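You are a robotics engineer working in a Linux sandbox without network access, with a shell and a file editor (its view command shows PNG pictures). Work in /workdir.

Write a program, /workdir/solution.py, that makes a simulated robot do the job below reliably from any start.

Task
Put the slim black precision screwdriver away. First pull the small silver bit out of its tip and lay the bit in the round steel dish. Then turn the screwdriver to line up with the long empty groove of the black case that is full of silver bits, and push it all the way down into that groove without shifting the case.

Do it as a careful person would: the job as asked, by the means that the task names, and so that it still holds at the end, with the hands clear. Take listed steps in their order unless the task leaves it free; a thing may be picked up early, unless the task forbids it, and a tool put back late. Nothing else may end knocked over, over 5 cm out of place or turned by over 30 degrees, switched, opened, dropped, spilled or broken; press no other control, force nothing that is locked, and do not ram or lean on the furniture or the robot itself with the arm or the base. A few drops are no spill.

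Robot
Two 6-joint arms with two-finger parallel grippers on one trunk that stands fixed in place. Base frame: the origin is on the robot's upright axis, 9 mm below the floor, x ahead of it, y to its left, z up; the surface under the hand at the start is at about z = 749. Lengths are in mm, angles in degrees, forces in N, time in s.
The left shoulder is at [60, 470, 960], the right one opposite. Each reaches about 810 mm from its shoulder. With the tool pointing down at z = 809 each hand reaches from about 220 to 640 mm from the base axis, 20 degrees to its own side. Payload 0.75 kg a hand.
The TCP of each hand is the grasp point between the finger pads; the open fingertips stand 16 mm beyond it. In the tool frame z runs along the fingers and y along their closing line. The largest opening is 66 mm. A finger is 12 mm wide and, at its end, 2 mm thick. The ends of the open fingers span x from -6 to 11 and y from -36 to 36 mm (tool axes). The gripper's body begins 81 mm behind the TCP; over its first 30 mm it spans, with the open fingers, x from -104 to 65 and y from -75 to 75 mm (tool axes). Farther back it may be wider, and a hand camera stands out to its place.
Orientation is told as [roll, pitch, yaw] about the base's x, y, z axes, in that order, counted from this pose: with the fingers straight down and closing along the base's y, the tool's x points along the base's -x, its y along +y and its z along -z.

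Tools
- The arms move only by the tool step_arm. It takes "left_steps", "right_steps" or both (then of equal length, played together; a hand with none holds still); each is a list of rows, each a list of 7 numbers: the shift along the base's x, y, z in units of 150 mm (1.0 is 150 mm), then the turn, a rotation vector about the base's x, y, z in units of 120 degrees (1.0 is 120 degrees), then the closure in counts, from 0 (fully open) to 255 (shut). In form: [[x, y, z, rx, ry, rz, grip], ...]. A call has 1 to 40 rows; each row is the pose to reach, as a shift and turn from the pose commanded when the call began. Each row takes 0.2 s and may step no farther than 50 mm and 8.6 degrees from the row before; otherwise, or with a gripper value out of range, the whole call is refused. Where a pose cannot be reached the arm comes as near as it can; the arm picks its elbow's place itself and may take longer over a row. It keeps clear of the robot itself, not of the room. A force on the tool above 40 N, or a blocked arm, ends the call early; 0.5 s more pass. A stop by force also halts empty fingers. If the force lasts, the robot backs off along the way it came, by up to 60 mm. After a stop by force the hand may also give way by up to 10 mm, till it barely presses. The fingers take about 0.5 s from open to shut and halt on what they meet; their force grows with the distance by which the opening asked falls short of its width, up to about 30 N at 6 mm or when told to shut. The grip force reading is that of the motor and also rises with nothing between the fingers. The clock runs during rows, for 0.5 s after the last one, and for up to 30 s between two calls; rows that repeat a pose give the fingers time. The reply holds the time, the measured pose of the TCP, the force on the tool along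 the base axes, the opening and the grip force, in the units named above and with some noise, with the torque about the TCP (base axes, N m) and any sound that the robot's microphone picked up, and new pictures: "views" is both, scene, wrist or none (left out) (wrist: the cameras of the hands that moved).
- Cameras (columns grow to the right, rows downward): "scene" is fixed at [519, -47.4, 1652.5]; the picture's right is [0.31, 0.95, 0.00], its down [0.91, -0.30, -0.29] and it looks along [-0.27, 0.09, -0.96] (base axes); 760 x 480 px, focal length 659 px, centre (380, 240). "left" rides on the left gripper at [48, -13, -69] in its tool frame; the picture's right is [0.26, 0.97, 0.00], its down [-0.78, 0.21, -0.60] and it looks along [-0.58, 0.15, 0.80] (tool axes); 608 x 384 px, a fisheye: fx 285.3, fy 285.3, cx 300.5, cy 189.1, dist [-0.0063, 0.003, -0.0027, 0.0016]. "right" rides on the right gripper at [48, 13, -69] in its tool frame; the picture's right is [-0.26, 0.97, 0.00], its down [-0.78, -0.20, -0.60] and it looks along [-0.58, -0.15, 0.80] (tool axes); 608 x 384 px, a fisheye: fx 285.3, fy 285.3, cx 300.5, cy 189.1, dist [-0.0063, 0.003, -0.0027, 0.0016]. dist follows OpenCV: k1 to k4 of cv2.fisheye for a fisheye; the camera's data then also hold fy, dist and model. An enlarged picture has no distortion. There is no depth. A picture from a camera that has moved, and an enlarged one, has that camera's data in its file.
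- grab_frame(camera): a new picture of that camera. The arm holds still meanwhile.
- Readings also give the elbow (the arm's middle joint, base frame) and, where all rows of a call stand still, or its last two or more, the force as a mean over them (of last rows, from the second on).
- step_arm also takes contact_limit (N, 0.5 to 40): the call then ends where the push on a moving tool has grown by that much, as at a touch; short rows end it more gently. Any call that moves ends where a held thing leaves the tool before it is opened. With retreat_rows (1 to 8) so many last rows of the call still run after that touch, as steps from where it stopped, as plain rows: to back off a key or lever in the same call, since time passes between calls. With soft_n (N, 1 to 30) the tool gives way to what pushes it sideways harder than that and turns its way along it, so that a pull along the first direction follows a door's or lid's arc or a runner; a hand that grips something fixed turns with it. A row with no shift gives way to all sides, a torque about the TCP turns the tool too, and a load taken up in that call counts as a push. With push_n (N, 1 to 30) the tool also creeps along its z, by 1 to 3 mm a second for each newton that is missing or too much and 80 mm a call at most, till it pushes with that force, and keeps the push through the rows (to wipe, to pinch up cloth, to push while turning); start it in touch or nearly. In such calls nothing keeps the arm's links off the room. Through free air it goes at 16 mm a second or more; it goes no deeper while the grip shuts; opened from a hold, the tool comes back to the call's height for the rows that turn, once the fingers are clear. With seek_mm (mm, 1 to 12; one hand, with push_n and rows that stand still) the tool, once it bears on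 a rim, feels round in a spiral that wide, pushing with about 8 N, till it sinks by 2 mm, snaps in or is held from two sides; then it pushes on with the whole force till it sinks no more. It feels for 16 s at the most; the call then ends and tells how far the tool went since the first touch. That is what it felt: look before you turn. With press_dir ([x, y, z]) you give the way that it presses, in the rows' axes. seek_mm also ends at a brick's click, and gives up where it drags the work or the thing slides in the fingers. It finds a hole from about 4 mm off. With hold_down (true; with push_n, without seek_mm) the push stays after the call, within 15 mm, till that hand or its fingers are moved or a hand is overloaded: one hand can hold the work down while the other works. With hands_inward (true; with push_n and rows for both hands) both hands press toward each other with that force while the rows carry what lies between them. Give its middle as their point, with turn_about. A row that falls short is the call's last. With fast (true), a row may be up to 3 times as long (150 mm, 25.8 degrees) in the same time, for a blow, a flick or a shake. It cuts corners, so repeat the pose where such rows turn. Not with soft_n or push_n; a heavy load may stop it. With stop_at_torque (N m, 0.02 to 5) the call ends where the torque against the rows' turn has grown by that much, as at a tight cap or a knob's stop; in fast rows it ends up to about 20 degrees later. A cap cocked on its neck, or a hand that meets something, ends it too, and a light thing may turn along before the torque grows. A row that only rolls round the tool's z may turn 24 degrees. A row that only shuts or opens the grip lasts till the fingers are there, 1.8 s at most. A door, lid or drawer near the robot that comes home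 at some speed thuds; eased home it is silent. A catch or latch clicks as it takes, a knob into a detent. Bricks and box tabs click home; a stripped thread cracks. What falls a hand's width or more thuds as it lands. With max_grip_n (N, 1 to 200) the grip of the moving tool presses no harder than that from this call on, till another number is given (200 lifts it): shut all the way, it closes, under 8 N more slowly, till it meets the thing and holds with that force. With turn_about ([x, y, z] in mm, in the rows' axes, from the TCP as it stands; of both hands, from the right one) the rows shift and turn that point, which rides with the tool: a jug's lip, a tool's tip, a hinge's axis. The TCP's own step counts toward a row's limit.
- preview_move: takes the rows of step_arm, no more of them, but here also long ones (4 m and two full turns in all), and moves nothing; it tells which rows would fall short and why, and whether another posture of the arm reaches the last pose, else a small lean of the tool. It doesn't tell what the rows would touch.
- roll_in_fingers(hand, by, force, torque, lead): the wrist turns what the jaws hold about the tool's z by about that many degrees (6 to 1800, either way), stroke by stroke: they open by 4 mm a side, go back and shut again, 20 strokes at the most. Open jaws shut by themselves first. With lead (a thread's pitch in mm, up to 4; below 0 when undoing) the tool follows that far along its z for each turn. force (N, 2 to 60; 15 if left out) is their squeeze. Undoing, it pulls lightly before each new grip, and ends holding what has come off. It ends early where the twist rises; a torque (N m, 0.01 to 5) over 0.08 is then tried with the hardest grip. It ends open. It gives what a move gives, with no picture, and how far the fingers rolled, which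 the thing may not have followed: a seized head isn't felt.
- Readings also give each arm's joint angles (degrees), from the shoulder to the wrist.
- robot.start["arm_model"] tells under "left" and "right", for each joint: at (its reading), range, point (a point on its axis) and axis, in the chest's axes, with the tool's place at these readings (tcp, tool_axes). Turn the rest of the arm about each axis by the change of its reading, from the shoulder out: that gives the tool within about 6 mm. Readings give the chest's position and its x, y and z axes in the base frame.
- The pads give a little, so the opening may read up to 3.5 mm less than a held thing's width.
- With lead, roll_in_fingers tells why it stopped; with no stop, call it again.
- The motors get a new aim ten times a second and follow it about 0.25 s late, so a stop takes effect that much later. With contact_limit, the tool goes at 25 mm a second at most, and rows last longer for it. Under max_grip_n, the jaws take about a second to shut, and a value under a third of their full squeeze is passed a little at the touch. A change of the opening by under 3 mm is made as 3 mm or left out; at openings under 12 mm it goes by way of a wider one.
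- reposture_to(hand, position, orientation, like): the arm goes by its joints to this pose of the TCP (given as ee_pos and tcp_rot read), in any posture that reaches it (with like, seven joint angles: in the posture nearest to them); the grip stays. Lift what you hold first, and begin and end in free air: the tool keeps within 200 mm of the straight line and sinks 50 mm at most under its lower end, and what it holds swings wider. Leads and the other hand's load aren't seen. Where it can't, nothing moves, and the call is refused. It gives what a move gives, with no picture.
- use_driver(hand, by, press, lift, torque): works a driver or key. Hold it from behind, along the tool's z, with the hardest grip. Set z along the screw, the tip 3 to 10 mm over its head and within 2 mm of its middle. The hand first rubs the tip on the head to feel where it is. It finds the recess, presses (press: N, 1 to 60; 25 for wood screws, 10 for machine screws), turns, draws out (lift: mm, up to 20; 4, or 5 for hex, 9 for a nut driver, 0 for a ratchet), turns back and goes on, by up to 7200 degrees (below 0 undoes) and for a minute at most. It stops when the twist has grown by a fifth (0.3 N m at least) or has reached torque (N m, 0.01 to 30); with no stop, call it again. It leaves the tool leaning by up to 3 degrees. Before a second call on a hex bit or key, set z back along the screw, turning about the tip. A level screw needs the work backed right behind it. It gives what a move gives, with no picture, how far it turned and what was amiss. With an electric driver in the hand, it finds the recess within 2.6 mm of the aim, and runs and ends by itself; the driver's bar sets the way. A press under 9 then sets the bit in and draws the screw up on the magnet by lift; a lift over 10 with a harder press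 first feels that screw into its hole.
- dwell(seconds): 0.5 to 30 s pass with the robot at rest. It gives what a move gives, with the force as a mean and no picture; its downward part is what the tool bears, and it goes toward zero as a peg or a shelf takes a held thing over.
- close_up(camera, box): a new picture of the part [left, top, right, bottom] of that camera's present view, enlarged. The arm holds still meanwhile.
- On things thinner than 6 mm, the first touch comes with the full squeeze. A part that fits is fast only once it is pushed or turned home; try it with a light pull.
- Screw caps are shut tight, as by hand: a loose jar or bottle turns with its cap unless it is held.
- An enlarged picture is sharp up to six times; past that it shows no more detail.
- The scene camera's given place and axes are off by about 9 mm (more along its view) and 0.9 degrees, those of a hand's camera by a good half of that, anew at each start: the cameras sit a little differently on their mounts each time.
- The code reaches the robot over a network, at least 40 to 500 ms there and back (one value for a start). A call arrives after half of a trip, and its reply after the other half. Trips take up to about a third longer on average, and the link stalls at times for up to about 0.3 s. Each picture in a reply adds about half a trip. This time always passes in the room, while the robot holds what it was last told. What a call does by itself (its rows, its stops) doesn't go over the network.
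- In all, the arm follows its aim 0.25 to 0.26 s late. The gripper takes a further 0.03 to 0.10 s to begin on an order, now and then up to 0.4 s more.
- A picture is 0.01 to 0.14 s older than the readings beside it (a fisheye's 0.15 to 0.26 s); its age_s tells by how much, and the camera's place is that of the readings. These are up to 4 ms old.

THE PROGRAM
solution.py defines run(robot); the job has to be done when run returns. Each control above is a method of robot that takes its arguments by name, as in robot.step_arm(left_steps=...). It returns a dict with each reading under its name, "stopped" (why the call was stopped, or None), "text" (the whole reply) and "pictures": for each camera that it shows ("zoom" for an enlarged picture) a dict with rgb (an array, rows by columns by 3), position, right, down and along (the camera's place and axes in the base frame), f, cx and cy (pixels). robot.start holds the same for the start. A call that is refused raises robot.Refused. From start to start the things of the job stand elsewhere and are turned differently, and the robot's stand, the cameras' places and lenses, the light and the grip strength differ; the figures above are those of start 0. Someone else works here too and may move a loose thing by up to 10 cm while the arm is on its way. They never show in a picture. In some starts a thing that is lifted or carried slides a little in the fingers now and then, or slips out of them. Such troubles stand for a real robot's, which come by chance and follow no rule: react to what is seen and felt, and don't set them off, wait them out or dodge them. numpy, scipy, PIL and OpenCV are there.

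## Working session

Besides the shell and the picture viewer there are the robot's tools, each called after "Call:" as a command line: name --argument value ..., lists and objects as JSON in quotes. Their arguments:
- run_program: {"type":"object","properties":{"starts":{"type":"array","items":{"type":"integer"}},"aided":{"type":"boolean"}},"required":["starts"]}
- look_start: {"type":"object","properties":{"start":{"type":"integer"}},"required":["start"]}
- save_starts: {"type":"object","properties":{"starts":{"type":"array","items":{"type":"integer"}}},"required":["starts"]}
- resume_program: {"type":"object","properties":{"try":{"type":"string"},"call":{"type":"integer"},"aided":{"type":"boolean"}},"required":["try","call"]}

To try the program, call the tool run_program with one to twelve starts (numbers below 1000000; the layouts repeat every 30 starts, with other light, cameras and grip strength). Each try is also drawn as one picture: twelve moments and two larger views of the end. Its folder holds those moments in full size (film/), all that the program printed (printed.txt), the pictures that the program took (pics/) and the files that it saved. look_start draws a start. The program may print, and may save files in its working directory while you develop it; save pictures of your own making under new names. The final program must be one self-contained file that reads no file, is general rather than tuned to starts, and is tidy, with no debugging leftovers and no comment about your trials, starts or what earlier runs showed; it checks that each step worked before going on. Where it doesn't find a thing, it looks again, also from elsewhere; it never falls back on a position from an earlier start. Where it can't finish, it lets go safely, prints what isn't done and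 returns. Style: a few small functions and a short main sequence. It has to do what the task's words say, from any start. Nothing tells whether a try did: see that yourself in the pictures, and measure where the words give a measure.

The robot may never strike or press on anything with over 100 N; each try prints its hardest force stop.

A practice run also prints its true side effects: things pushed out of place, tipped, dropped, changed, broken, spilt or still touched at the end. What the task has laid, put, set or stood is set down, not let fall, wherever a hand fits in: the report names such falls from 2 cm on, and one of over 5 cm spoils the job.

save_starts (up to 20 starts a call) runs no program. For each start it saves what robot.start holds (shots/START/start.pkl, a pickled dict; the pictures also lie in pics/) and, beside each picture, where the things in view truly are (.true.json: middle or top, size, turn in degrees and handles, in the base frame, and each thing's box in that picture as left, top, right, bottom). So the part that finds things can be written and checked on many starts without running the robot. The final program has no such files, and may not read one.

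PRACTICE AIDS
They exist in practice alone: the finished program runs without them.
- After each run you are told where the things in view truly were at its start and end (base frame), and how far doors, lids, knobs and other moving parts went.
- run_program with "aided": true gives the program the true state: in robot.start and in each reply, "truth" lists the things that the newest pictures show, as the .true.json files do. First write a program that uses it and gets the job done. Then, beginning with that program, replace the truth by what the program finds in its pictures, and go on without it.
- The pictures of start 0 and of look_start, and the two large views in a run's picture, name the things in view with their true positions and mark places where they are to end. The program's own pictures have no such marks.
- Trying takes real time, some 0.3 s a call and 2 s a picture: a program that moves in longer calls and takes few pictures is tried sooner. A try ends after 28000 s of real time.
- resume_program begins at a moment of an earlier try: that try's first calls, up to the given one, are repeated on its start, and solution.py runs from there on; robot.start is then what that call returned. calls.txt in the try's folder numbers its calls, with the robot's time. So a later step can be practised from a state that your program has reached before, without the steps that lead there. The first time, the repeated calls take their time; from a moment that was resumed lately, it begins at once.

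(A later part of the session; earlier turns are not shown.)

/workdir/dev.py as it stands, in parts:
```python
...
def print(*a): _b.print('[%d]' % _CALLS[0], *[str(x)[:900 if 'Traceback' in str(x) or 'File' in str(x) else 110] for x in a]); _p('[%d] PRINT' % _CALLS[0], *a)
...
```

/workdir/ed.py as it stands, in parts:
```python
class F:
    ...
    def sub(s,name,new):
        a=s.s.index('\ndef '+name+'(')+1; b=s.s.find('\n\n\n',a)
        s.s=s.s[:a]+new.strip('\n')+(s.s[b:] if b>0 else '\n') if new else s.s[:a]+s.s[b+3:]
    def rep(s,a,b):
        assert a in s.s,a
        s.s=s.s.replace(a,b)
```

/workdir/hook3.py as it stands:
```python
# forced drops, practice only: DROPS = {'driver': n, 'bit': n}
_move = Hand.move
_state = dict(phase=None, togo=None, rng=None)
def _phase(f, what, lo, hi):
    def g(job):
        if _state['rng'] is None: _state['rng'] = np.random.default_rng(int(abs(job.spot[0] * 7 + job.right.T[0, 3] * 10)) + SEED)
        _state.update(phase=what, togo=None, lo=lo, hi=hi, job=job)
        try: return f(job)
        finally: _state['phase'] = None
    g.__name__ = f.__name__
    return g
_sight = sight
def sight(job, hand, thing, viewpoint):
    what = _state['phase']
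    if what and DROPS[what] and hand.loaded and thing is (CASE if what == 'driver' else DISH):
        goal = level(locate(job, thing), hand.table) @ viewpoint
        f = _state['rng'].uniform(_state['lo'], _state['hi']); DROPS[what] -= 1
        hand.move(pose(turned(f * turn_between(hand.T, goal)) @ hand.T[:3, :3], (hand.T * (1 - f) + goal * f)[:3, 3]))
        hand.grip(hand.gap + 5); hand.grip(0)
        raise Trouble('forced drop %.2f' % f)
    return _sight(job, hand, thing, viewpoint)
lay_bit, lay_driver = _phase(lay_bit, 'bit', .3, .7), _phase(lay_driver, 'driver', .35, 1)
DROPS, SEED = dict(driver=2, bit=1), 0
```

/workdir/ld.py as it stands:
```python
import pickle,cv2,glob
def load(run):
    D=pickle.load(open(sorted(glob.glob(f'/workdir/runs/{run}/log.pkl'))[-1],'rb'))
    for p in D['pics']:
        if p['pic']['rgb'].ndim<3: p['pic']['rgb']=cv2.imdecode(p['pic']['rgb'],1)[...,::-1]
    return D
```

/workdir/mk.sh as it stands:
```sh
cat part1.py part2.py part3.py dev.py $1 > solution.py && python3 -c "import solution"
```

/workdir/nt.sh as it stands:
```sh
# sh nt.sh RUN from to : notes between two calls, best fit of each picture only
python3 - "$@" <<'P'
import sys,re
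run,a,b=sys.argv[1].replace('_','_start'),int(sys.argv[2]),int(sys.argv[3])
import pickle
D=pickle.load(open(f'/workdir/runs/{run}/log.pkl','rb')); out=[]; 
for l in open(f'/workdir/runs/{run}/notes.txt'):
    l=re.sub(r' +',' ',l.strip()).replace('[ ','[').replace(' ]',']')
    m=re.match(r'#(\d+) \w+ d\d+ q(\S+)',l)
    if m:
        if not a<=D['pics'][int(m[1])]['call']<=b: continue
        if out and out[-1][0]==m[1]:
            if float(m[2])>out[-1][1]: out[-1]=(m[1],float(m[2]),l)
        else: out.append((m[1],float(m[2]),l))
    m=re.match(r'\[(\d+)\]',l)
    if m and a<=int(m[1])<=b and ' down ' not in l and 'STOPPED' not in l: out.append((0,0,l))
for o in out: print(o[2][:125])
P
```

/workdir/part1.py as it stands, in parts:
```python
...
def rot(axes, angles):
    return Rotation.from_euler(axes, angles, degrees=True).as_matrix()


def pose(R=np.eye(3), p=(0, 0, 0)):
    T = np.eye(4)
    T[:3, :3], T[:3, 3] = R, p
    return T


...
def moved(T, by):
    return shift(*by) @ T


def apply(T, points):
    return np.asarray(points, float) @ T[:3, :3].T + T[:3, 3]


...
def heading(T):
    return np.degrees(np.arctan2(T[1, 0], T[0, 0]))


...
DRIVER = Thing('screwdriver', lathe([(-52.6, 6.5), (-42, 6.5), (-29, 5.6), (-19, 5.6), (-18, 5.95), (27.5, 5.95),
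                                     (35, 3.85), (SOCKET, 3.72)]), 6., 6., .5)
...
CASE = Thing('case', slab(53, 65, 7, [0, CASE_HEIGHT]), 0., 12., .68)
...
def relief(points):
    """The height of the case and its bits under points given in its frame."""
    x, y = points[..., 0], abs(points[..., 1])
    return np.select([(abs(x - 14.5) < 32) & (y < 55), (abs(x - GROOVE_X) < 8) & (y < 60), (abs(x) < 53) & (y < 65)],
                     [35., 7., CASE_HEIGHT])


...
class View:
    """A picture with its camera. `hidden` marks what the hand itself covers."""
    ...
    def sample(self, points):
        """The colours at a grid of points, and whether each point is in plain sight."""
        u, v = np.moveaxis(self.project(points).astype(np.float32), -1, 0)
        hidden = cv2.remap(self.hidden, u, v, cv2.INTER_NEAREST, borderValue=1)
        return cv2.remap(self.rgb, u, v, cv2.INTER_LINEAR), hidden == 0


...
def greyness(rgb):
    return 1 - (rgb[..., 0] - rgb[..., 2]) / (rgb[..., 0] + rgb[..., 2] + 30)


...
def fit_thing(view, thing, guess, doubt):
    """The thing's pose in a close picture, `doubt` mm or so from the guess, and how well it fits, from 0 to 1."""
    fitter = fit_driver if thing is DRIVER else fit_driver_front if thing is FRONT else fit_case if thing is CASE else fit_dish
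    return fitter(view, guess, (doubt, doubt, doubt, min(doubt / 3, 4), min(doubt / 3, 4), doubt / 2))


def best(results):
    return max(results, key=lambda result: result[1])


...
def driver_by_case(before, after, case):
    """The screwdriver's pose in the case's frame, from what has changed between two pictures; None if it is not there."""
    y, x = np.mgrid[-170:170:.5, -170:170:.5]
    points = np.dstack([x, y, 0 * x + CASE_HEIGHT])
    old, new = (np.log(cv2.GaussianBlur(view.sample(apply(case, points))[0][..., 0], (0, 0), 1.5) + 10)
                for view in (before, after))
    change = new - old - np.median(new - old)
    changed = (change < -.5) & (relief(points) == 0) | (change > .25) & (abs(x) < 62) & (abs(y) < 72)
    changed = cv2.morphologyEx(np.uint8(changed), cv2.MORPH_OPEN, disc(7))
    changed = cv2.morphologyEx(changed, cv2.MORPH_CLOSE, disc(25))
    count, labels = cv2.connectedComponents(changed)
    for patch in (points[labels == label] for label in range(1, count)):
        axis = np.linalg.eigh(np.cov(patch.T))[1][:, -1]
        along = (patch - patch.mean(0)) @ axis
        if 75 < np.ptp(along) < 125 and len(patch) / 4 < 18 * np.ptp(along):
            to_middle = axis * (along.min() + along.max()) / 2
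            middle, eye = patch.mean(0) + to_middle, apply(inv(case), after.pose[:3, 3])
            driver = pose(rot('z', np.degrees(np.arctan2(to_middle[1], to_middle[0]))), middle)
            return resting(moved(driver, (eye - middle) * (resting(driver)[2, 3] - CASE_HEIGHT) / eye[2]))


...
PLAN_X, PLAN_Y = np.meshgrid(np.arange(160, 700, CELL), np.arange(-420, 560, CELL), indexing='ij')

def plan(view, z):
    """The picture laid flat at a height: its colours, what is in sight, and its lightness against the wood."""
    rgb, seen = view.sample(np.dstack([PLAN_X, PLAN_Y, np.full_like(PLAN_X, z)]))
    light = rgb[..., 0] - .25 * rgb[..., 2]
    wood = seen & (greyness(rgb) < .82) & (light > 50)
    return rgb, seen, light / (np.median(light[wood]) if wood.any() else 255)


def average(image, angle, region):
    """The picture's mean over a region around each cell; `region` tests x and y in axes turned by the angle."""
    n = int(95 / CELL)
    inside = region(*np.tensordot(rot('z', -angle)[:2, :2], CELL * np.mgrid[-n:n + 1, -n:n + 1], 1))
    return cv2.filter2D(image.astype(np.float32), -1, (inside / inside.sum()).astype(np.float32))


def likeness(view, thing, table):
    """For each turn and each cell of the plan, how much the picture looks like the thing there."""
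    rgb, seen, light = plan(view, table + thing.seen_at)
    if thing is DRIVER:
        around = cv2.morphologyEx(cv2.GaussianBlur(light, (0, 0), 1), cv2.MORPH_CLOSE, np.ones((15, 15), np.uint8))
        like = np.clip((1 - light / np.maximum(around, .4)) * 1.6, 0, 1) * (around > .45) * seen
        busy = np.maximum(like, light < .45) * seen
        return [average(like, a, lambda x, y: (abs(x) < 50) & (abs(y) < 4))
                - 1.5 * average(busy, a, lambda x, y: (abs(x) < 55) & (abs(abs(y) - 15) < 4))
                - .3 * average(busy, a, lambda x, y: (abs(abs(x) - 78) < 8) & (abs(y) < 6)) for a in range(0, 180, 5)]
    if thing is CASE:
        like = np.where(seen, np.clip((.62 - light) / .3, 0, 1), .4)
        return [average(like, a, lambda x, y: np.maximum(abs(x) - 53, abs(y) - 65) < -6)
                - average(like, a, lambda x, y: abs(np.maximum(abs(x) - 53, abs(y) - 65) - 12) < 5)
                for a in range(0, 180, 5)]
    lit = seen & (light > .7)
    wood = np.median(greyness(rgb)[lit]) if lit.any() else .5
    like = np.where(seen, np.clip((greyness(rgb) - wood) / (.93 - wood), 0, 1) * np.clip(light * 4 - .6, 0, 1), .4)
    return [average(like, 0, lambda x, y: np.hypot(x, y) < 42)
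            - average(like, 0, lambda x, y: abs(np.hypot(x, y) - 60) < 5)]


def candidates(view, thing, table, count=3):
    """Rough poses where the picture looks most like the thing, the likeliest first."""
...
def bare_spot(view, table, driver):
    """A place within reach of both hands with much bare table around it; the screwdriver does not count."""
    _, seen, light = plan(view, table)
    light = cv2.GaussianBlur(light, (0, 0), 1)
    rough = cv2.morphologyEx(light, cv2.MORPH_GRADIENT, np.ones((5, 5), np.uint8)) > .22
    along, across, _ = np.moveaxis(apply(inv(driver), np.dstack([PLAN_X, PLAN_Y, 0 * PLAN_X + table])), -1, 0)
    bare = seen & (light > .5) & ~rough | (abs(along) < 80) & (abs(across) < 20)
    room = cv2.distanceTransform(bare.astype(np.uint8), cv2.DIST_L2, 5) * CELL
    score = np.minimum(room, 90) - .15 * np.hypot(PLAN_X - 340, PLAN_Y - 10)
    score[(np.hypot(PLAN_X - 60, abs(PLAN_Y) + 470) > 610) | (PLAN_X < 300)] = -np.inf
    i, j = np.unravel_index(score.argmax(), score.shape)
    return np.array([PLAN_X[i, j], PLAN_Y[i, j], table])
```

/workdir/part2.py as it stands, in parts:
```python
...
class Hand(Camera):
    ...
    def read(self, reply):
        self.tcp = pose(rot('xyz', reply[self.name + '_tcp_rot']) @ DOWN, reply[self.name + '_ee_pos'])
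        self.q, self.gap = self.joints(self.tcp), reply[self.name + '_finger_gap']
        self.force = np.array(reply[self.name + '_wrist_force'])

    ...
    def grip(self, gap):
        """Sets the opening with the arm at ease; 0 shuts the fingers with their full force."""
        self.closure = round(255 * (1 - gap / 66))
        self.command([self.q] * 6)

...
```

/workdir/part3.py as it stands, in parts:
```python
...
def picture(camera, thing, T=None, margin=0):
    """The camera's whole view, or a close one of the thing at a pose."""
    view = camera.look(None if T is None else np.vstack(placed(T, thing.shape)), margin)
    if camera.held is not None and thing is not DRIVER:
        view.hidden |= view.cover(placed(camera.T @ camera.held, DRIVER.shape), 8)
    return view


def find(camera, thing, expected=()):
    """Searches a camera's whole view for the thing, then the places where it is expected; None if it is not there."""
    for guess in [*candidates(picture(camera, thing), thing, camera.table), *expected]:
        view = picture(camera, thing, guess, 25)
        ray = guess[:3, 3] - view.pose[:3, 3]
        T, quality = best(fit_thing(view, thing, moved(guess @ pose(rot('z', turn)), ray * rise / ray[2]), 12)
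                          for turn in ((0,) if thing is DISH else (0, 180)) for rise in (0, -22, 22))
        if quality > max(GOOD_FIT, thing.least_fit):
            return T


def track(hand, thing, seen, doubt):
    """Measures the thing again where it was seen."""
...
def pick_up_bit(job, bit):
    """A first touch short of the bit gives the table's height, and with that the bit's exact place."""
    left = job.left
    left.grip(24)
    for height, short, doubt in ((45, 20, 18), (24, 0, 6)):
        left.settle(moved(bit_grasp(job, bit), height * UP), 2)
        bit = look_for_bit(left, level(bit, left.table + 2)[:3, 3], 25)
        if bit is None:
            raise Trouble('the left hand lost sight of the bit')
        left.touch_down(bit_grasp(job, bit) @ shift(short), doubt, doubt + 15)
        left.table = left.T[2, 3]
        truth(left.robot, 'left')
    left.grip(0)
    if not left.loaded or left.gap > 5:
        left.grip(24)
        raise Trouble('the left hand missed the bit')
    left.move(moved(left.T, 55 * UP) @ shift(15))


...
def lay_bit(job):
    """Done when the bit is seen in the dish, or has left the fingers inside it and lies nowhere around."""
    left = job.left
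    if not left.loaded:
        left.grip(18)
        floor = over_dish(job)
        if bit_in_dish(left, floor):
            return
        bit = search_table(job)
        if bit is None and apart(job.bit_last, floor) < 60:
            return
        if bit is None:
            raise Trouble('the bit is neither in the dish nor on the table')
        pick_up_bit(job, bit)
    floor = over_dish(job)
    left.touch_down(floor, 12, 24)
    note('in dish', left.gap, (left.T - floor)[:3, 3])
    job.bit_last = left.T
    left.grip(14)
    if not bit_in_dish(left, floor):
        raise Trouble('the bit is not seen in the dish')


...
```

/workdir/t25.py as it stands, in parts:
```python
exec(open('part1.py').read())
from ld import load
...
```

```bash
cd /workdir && cat ed.py && python3 - <<'P'
from ed import F
with F('part1.py') as f:
    f.sub('plan', '''def plan(view, z):
    """The picture laid flat at a height: what is in sight, and how light and how grey it is against the wood."""
    rgb, seen = view.sample(np.dstack([PLAN_X, PLAN_Y, np.full_like(PLAN_X, z)]))
    eye = view.pose[:3, 3]
    seen &= np.hypot(PLAN_X - eye[0], PLAN_Y - eye[1]) < 2.2 * (eye[2] - z)
    light, grey = rgb[..., 0] - .25 * rgb[..., 2], greyness(rgb)
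    wood = seen & (grey < .82) & (light > 50)
    light /= np.median(light[wood]) if wood.any() else 255
    lit = seen & (light > .7)
    usual = np.median(grey[lit]) if lit.any() else .5
    return seen, light, np.clip((grey - usual) / (.93 - usual), 0, 1)
''')
    f.sub('likeness', '''def likeness(view, thing, table):
    """For each turn and each cell of the plan, how much the picture looks like the thing there."""
    seen, light, grey = plan(view, table + thing.seen_at)
    turns = range(0, 180, 5)
    if thing is DRIVER:
        around = cv2.morphologyEx(cv2.GaussianBlur(light, (0, 0), 1), cv2.MORPH_CLOSE, np.ones((15, 15), np.uint8))
        like = np.clip((1 - light / np.maximum(around, .25)) * 1.6, 0, 1) * (around > .25) * seen
        busy = np.maximum(like, (light < .6) * grey) * seen
        return [average(like, a, lambda x, y: (abs(x) < 50) & (abs(y) < 4))
                - 1.2 * average(busy, a, lambda x, y: (abs(x) < 55) & (abs(abs(y) - 15) < 4))
                - .3 * average(busy, a, lambda x, y: (abs(abs(x) - 78) < 8) & (abs(y) < 6)) for a in turns]
    if thing is CASE:
        like = np.where(seen, np.clip((.62 - light) / .3, 0, 1), .4)
        return [average(like, a, lambda x, y: np.maximum(abs(x) - 53, abs(y) - 65) < -6)
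                - average(like, a, lambda x, y: abs(np.maximum(abs(x) - 53, abs(y) - 65) - 12) < 5) for a in turns]
    like = np.where(seen, grey * np.clip(light * 4 - .6, 0, 1), .4)
    return [average(like, 0, lambda x, y: np.hypot(x, y) < 42)
            - average(like, 0, lambda x, y: abs(np.hypot(x, y) - 60) < 5)]
''')
    f.rep("_, seen, light = plan(view, table)\n", "seen, light, _ = plan(view, table)\n")
    f.rep('''    old, new = (np.log(cv2.GaussianBlur(view.sample(apply(case, points))[0][..., 0], (0, 0), 1.5) + 10)
                for view in (before, after))
    change = new - old - np.median(new - old)
    changed = (change < -.5) & (relief(points) == 0) | (change > .25) & (abs(x) < 62) & (abs(y) < 72)
''','''    old, new = (cv2.GaussianBlur(view.sample(apply(case, points))[0], (0, 0), 1.5) for view in (before, after))
    lighter = np.log((new[..., 0] + 10) / (old[..., 0] + 10))
    lighter -= np.median(lighter)
    greyer = np.log((1.1 - greyness(old)).clip(.05) / (1.1 - greyness(new)).clip(.05))
    changed = (greyer - lighter > .8) & (relief(points) == 0) | (lighter > .25) & (abs(x) < 62) & (abs(y) < 72)
''')
with F('part3.py') as f:
    f.sub('find', '''def find(camera, thing, expected=()):
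    """Searches a camera's whole view for the thing, then the places where it is expected; None if it is not there."""
    fits = [(None, .7)]
    for guess in [*candidates(picture(camera, thing), thing, camera.table), *expected]:
        view = picture(camera, thing, guess, 25)
        ray = guess[:3, 3] - view.pose[:3, 3]
        fits += [fit_thing(view, thing, moved(guess @ pose(rot('z', turn)), ray * rise / ray[2]), 12)
                 for turn in ((0,) if thing is DISH else (0, 180)) for rise in (0, -22, 22)]
        if best(fits)[1] > .82:
            break
    return best(fits)[0]
''')
    f.rep('''    left.grip(0)
    if not left.loaded or left.gap > 5:''','''    left.grip(14)
    left.grip(0)
    if not left.loaded or left.gap > 5:''')
P
cat t25.py; python3 t25.py; python3 - <<'P'
exec(open('part1.py').read())
from ld import load
np.set_printoptions(precision=2,suppress=True,linewidth=200)
for run in ('031_start42','031_start36','031_start31','031_start46','031_start51'):
    D=load(run); fn={l['call']:l for l in D['log'] if 'call' in l}
    case=max((e for e in D['log'] if e.get('thing')=='case' and e['n']<10),key=lambda e:e['q'])['T']
    b=[n for n in range(8,14) if fn[D['pics'][n]['call']]['fn']=='close_up' and fn[D['pics'][n]['call']]['kw']['camera']=='scene'][-1]
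    box=fn[D['pics'][b]['call']]['kw']['box']
    for n,p in enumerate(D['pics']):
        if n>b and fn[p['call']]['kw'].get('box')==box:
            d=driver_by_case(View(D['pics'][b]['pic']),View(p['pic']),case); print(run,n,None if d is None else (d[:3,3],heading(d).round()),end='; ')
    print()
P
```

```text
class F:
    def __init__(s,n): s.n=n; s.s=open(n).read()
    def __enter__(s): return s
    def __exit__(s,*a):
        if a[0] is None: open(s.n,'w').write(s.s)
    def sub(s,name,new):
        a=s.s.index('\ndef '+name+'(')+1; b=s.s.find('\n\n\n',a)
        s.s=s.s[:a]+new.strip('\n')+(s.s[b:] if b>0 else '\n') if new else s.s[:a]+s.s[b+3:]
    def rep(s,a,b):
        assert a in s.s,a
        s.s=s.s.replace(a,b)
exec(open('part1.py').read())
from ld import load
np.set_printoptions(precision=1,suppress=True,linewidth=170)
import glob
for d in sorted(glob.glob('runs/029*')):
    D=load(d[5:]); e=[e for e in D['log'] if 'ref' in e][0]; C=e['case']; a=View(D['pics'][e['ref']]['pic'])
    for e in [e for e in D['log'] if 'drop' in e]:
        T=driver_by_case(a,View(D['pics'][e['drop']]['pic']),C)
        g=[t for t in e['truth'] if 'groove' in t['name']][0]; G=pose(rot('z',g['yaw']-180),g['top'])@shift(35.8,0,3)
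        print(d,apply(inv(G),e['truth'][0]['centre'])+(0,0,10),None if T is None else (T[:3,3],heading(T),T[2,0]))
runs/029_start36 [-84.8  32.2   6. ] (array([-84.4,  32.9,   6. ]), np.float64(86.73763219389183), np.float64(0.0))
runs/029_start36 [-244.3  140.1    6. ] None
runs/029_start42 [-88.2  57.    6. ] (array([-89.2,  55.7,   6. ]), np.float64(88.44689043239237), np.float64(0.0))
runs/029_start51 [-36.3 -13.9  19. ] (array([-35.9, -12. ,  19.1]), np.float64(90.98803225710492), np.float64(-0.13864784453440618))
031_start42 49 (array([ -12.37, -102.49,   15.72]), np.float64(53.0)); 031_start42 60 None; 031_start42 82 None; 031_start42 96 (array([-67.87,  23.68,   6.  ]), np.float64(72.0)); 031_start42 123 (array([-67.88,  23.59,   6.  ]), np.float64(72.0)); 031_start42 138 (array([-67.93,  23.7 ,   6.  ]), np.float64(72.0)); 031_start42 161 (array([-67.96,  23.63,   6.  ]), np.float64(72.0)); 031_start42 197 (array([-67.84,  23.58,   6.  ]), np.float64(72.0)); 031_start42 220 (array([-67.92,  23.61,   6.  ]), np.float64(72.0)); 
031_start36 42 (array([  -3.6 , -131.54,    6.  ]), np.float64(61.0)); 031_start36 53 None; 031_start36 80 None; 031_start36 97 None; 031_start36 118 None; 031_start36 145 None; 031_start36 176 None; 
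031_start31 40 (array([ -14.23, -131.79,    6.  ]), np.float64(48.0)); 031_start31 52 (array([-78.79,  63.65,   6.  ]), np.float64(53.0)); 
031_start46 33 (array([-67.42,  56.14,   6.  ]), np.float64(89.0)); 031_start46 44 None; 031_start46 59 None; 031_start46 74 None; 031_start46 135 None; 031_start46 149 None; 031_start46 164 None; 031_start46 178 None; 
031_start51 29 None; 031_start51 51 None; 031_start51 68 None; 031_start51 91 None; 031_start51 107 None; 031_start51 123 None; 031_start51 139 None; 031_start51 155 None; 031_start51 172 None; 031_start51 187 None; 031_start51 203 None; 031_start51 220 None; 031_start51 236 None; 
```

```bash
cd /workdir && for r in 42 36 31 46; do grep -h -A1 "by case (" runs/031_start$r/notes.txt | cut -c1-120; done; sh nt.sh 031_42 210 262;  sh nt.sh 031_31 240 345; sed -i 's/^DROPS, SEED = .*/DROPS, SEED = dict(driver=1, bit=1), 1/; s/.driver., .35, 1)/"driver", .45, .95)/' hook3.py; sh mk.sh hook3.py
```

```text
[214] by case (array([ -13.7, -100.1,   15.9]), 52, np.float64(0.18))
[215] TRUE [-102.9  -23.8   16. ] 80 groove [ 391. -135.  161.]
[179] by case (array([  -4., -131.,    6.]), 61, np.float64(0.0))
[180] TRUE [-132.   -32.1    6. ] 91 groove [384. -89. 160.]
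[181] by case (array([ -13.3, -131.5,    6. ]), 48, np.float64(0.0))
[182] TRUE [-130.9  -23.3    7. ] 91 groove [ 380. -135.  163.]
--
[244] by case (array([-76.9,  63.2,   6. ]), 52, np.float64(0.0))
[245] TRUE [63.4 42.4  7. ] 91 groove [ 380. -135.  163.]
[134] by case (array([-64.9,  57.2,   6. ]), 91, np.float64(0.0))
[135] TRUE [57.3 31.7  6. ] 91 groove [351. -37. 167.]
[210] PRINT stow_driver: forced drop 0.66
[214] by case (array([-13.7, -100.1, 15.9]), 52, np.float64(0.18))
[215] TRUE [-102.9 -23.8 16.] 80 groove [391. -135. 161.]
#51 case d12 q0.75 [421.9 -145.4 747.6] [-0.6 3.1 -1.] [0.8 2. 7.1]
[220] rescue hold [-9.2 0. -5.9] [0. 0. 0.]
#53 case d12 q0.84 [419.2 -145.3 747.6] [-3.6 -1.6 21.] [0.8 1.4 2.]
#54 case d15 q0.97 [419.1 -144.4 748.2] [-0. 0.9 0.6] [0. 0.6 -0.1]
#55 case d6 q0.00 [420.2 -144.6 749.] [1.1 -0.3 0.7] [0.1 -0.2 0.2]
#57 screw d12 q0.97 [341.9 17.4 753.4] [13.2 -5.1 -23.2] [0.9 2.3 -1.5]
[240] PRINT stow_driver: forced drop 0.36
[244] by case (array([-76.9, 63.2, 6.]), 52, np.float64(0.0))
[245] TRUE [63.4 42.4 7.] 91 groove [380. -135. 163.]
#55 screw d12 q0.99 [361.6 -69.8 765.5] [0.8 3.7 -2.5] [1.6 -2.3 1.2]
[248] handover right [0. -5. 0.] 0.0
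#57 screw d12 q0.98 [359.4 -69.6 744.] [-14.2 -7.6 20.] [-1.8 2.1 0.3]
#58 screw d13 q0.99 [361. -69.5 745.4] [1.5 0.1 1.4] [-0.4 0.5 0.1]
#59 screw d6 q1.00 [360.9 -68. 744.3] [-0.1 1.5 -1.] [0.2 -0.3 -0.]
[275] at grasp [-7.9 0.1 -6.4] want [-8. 0. -5.6] [8.8 11.7 13.]
#61 screw d12 q0.96 [342. 9.6 747.8] [-8.5 -2.4 5.6] [-0.7 1.8 -0.5]
#62 screw d11 q0.83 [341.9 10.2 748.] [0.2 0.6 -0.3] [0.1 -0.2 -0.2]
#63 screw d7 q0.82 [341.2 12.1 747.4] [-0.8 2. -4.9] [0.1 -0.4 0.2]
[308] at grasp [-7.4 -0.7 -5.3] want [-8. 0. -3.9] [4.5 13.1 10.3]
#68 case d12 q0.95 [410.7 -147.1 732.2] [-5.6 8.4 -8.2] [-2. -0. 5.2]
#69 case d8 q0.86 [412.7 -144. 734.3] [2. 3.1 2.1] [0.3 0.3 0.3]
#70 case d6 q0.94 [414.3 -142.8 735.] [1.6 1.2 4.2] [-0.2 -0.2 -0.2]
#71 case d5 q0.90 [415.5 -142. 735.5] [1.2 0.8 0.5] [-0.1 -0.2 -0.1]
[336] TRUE [-2.5 1.3 40.] 90 groove [380. -135. 163.] seen-true [2. 0.2 -2.8]
[337] held q 0.42 0.41 11.5 [-8.4 0.1 -3.9] [-10.1 -1.5 -3.5] [-0.3 1.4 0.9]
[337] PRINT stow_driver: the screwdriver has shifted in the fingers
[340] held q 0.74 0.54 11.5 [-8.7 0.1 -3.9] [-12.5 1. -0.3] [-0.2 2.3 -1.4]
#77 case d12 q0.84 [412.2 -147.7 732.1] [7.7 9.8 -8.2] [-2. -0.2 -1.7]
```

```bash
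cd /workdir && sh mk.sh && tail -3 solution.py | cut -c1-80
```

```text
        open('notes.txt', 'w').write(_NOTES.getvalue())
        _pickle.dump(dict(log=_LOG, pics=_PICS), open('log.pkl', 'wb'))
```

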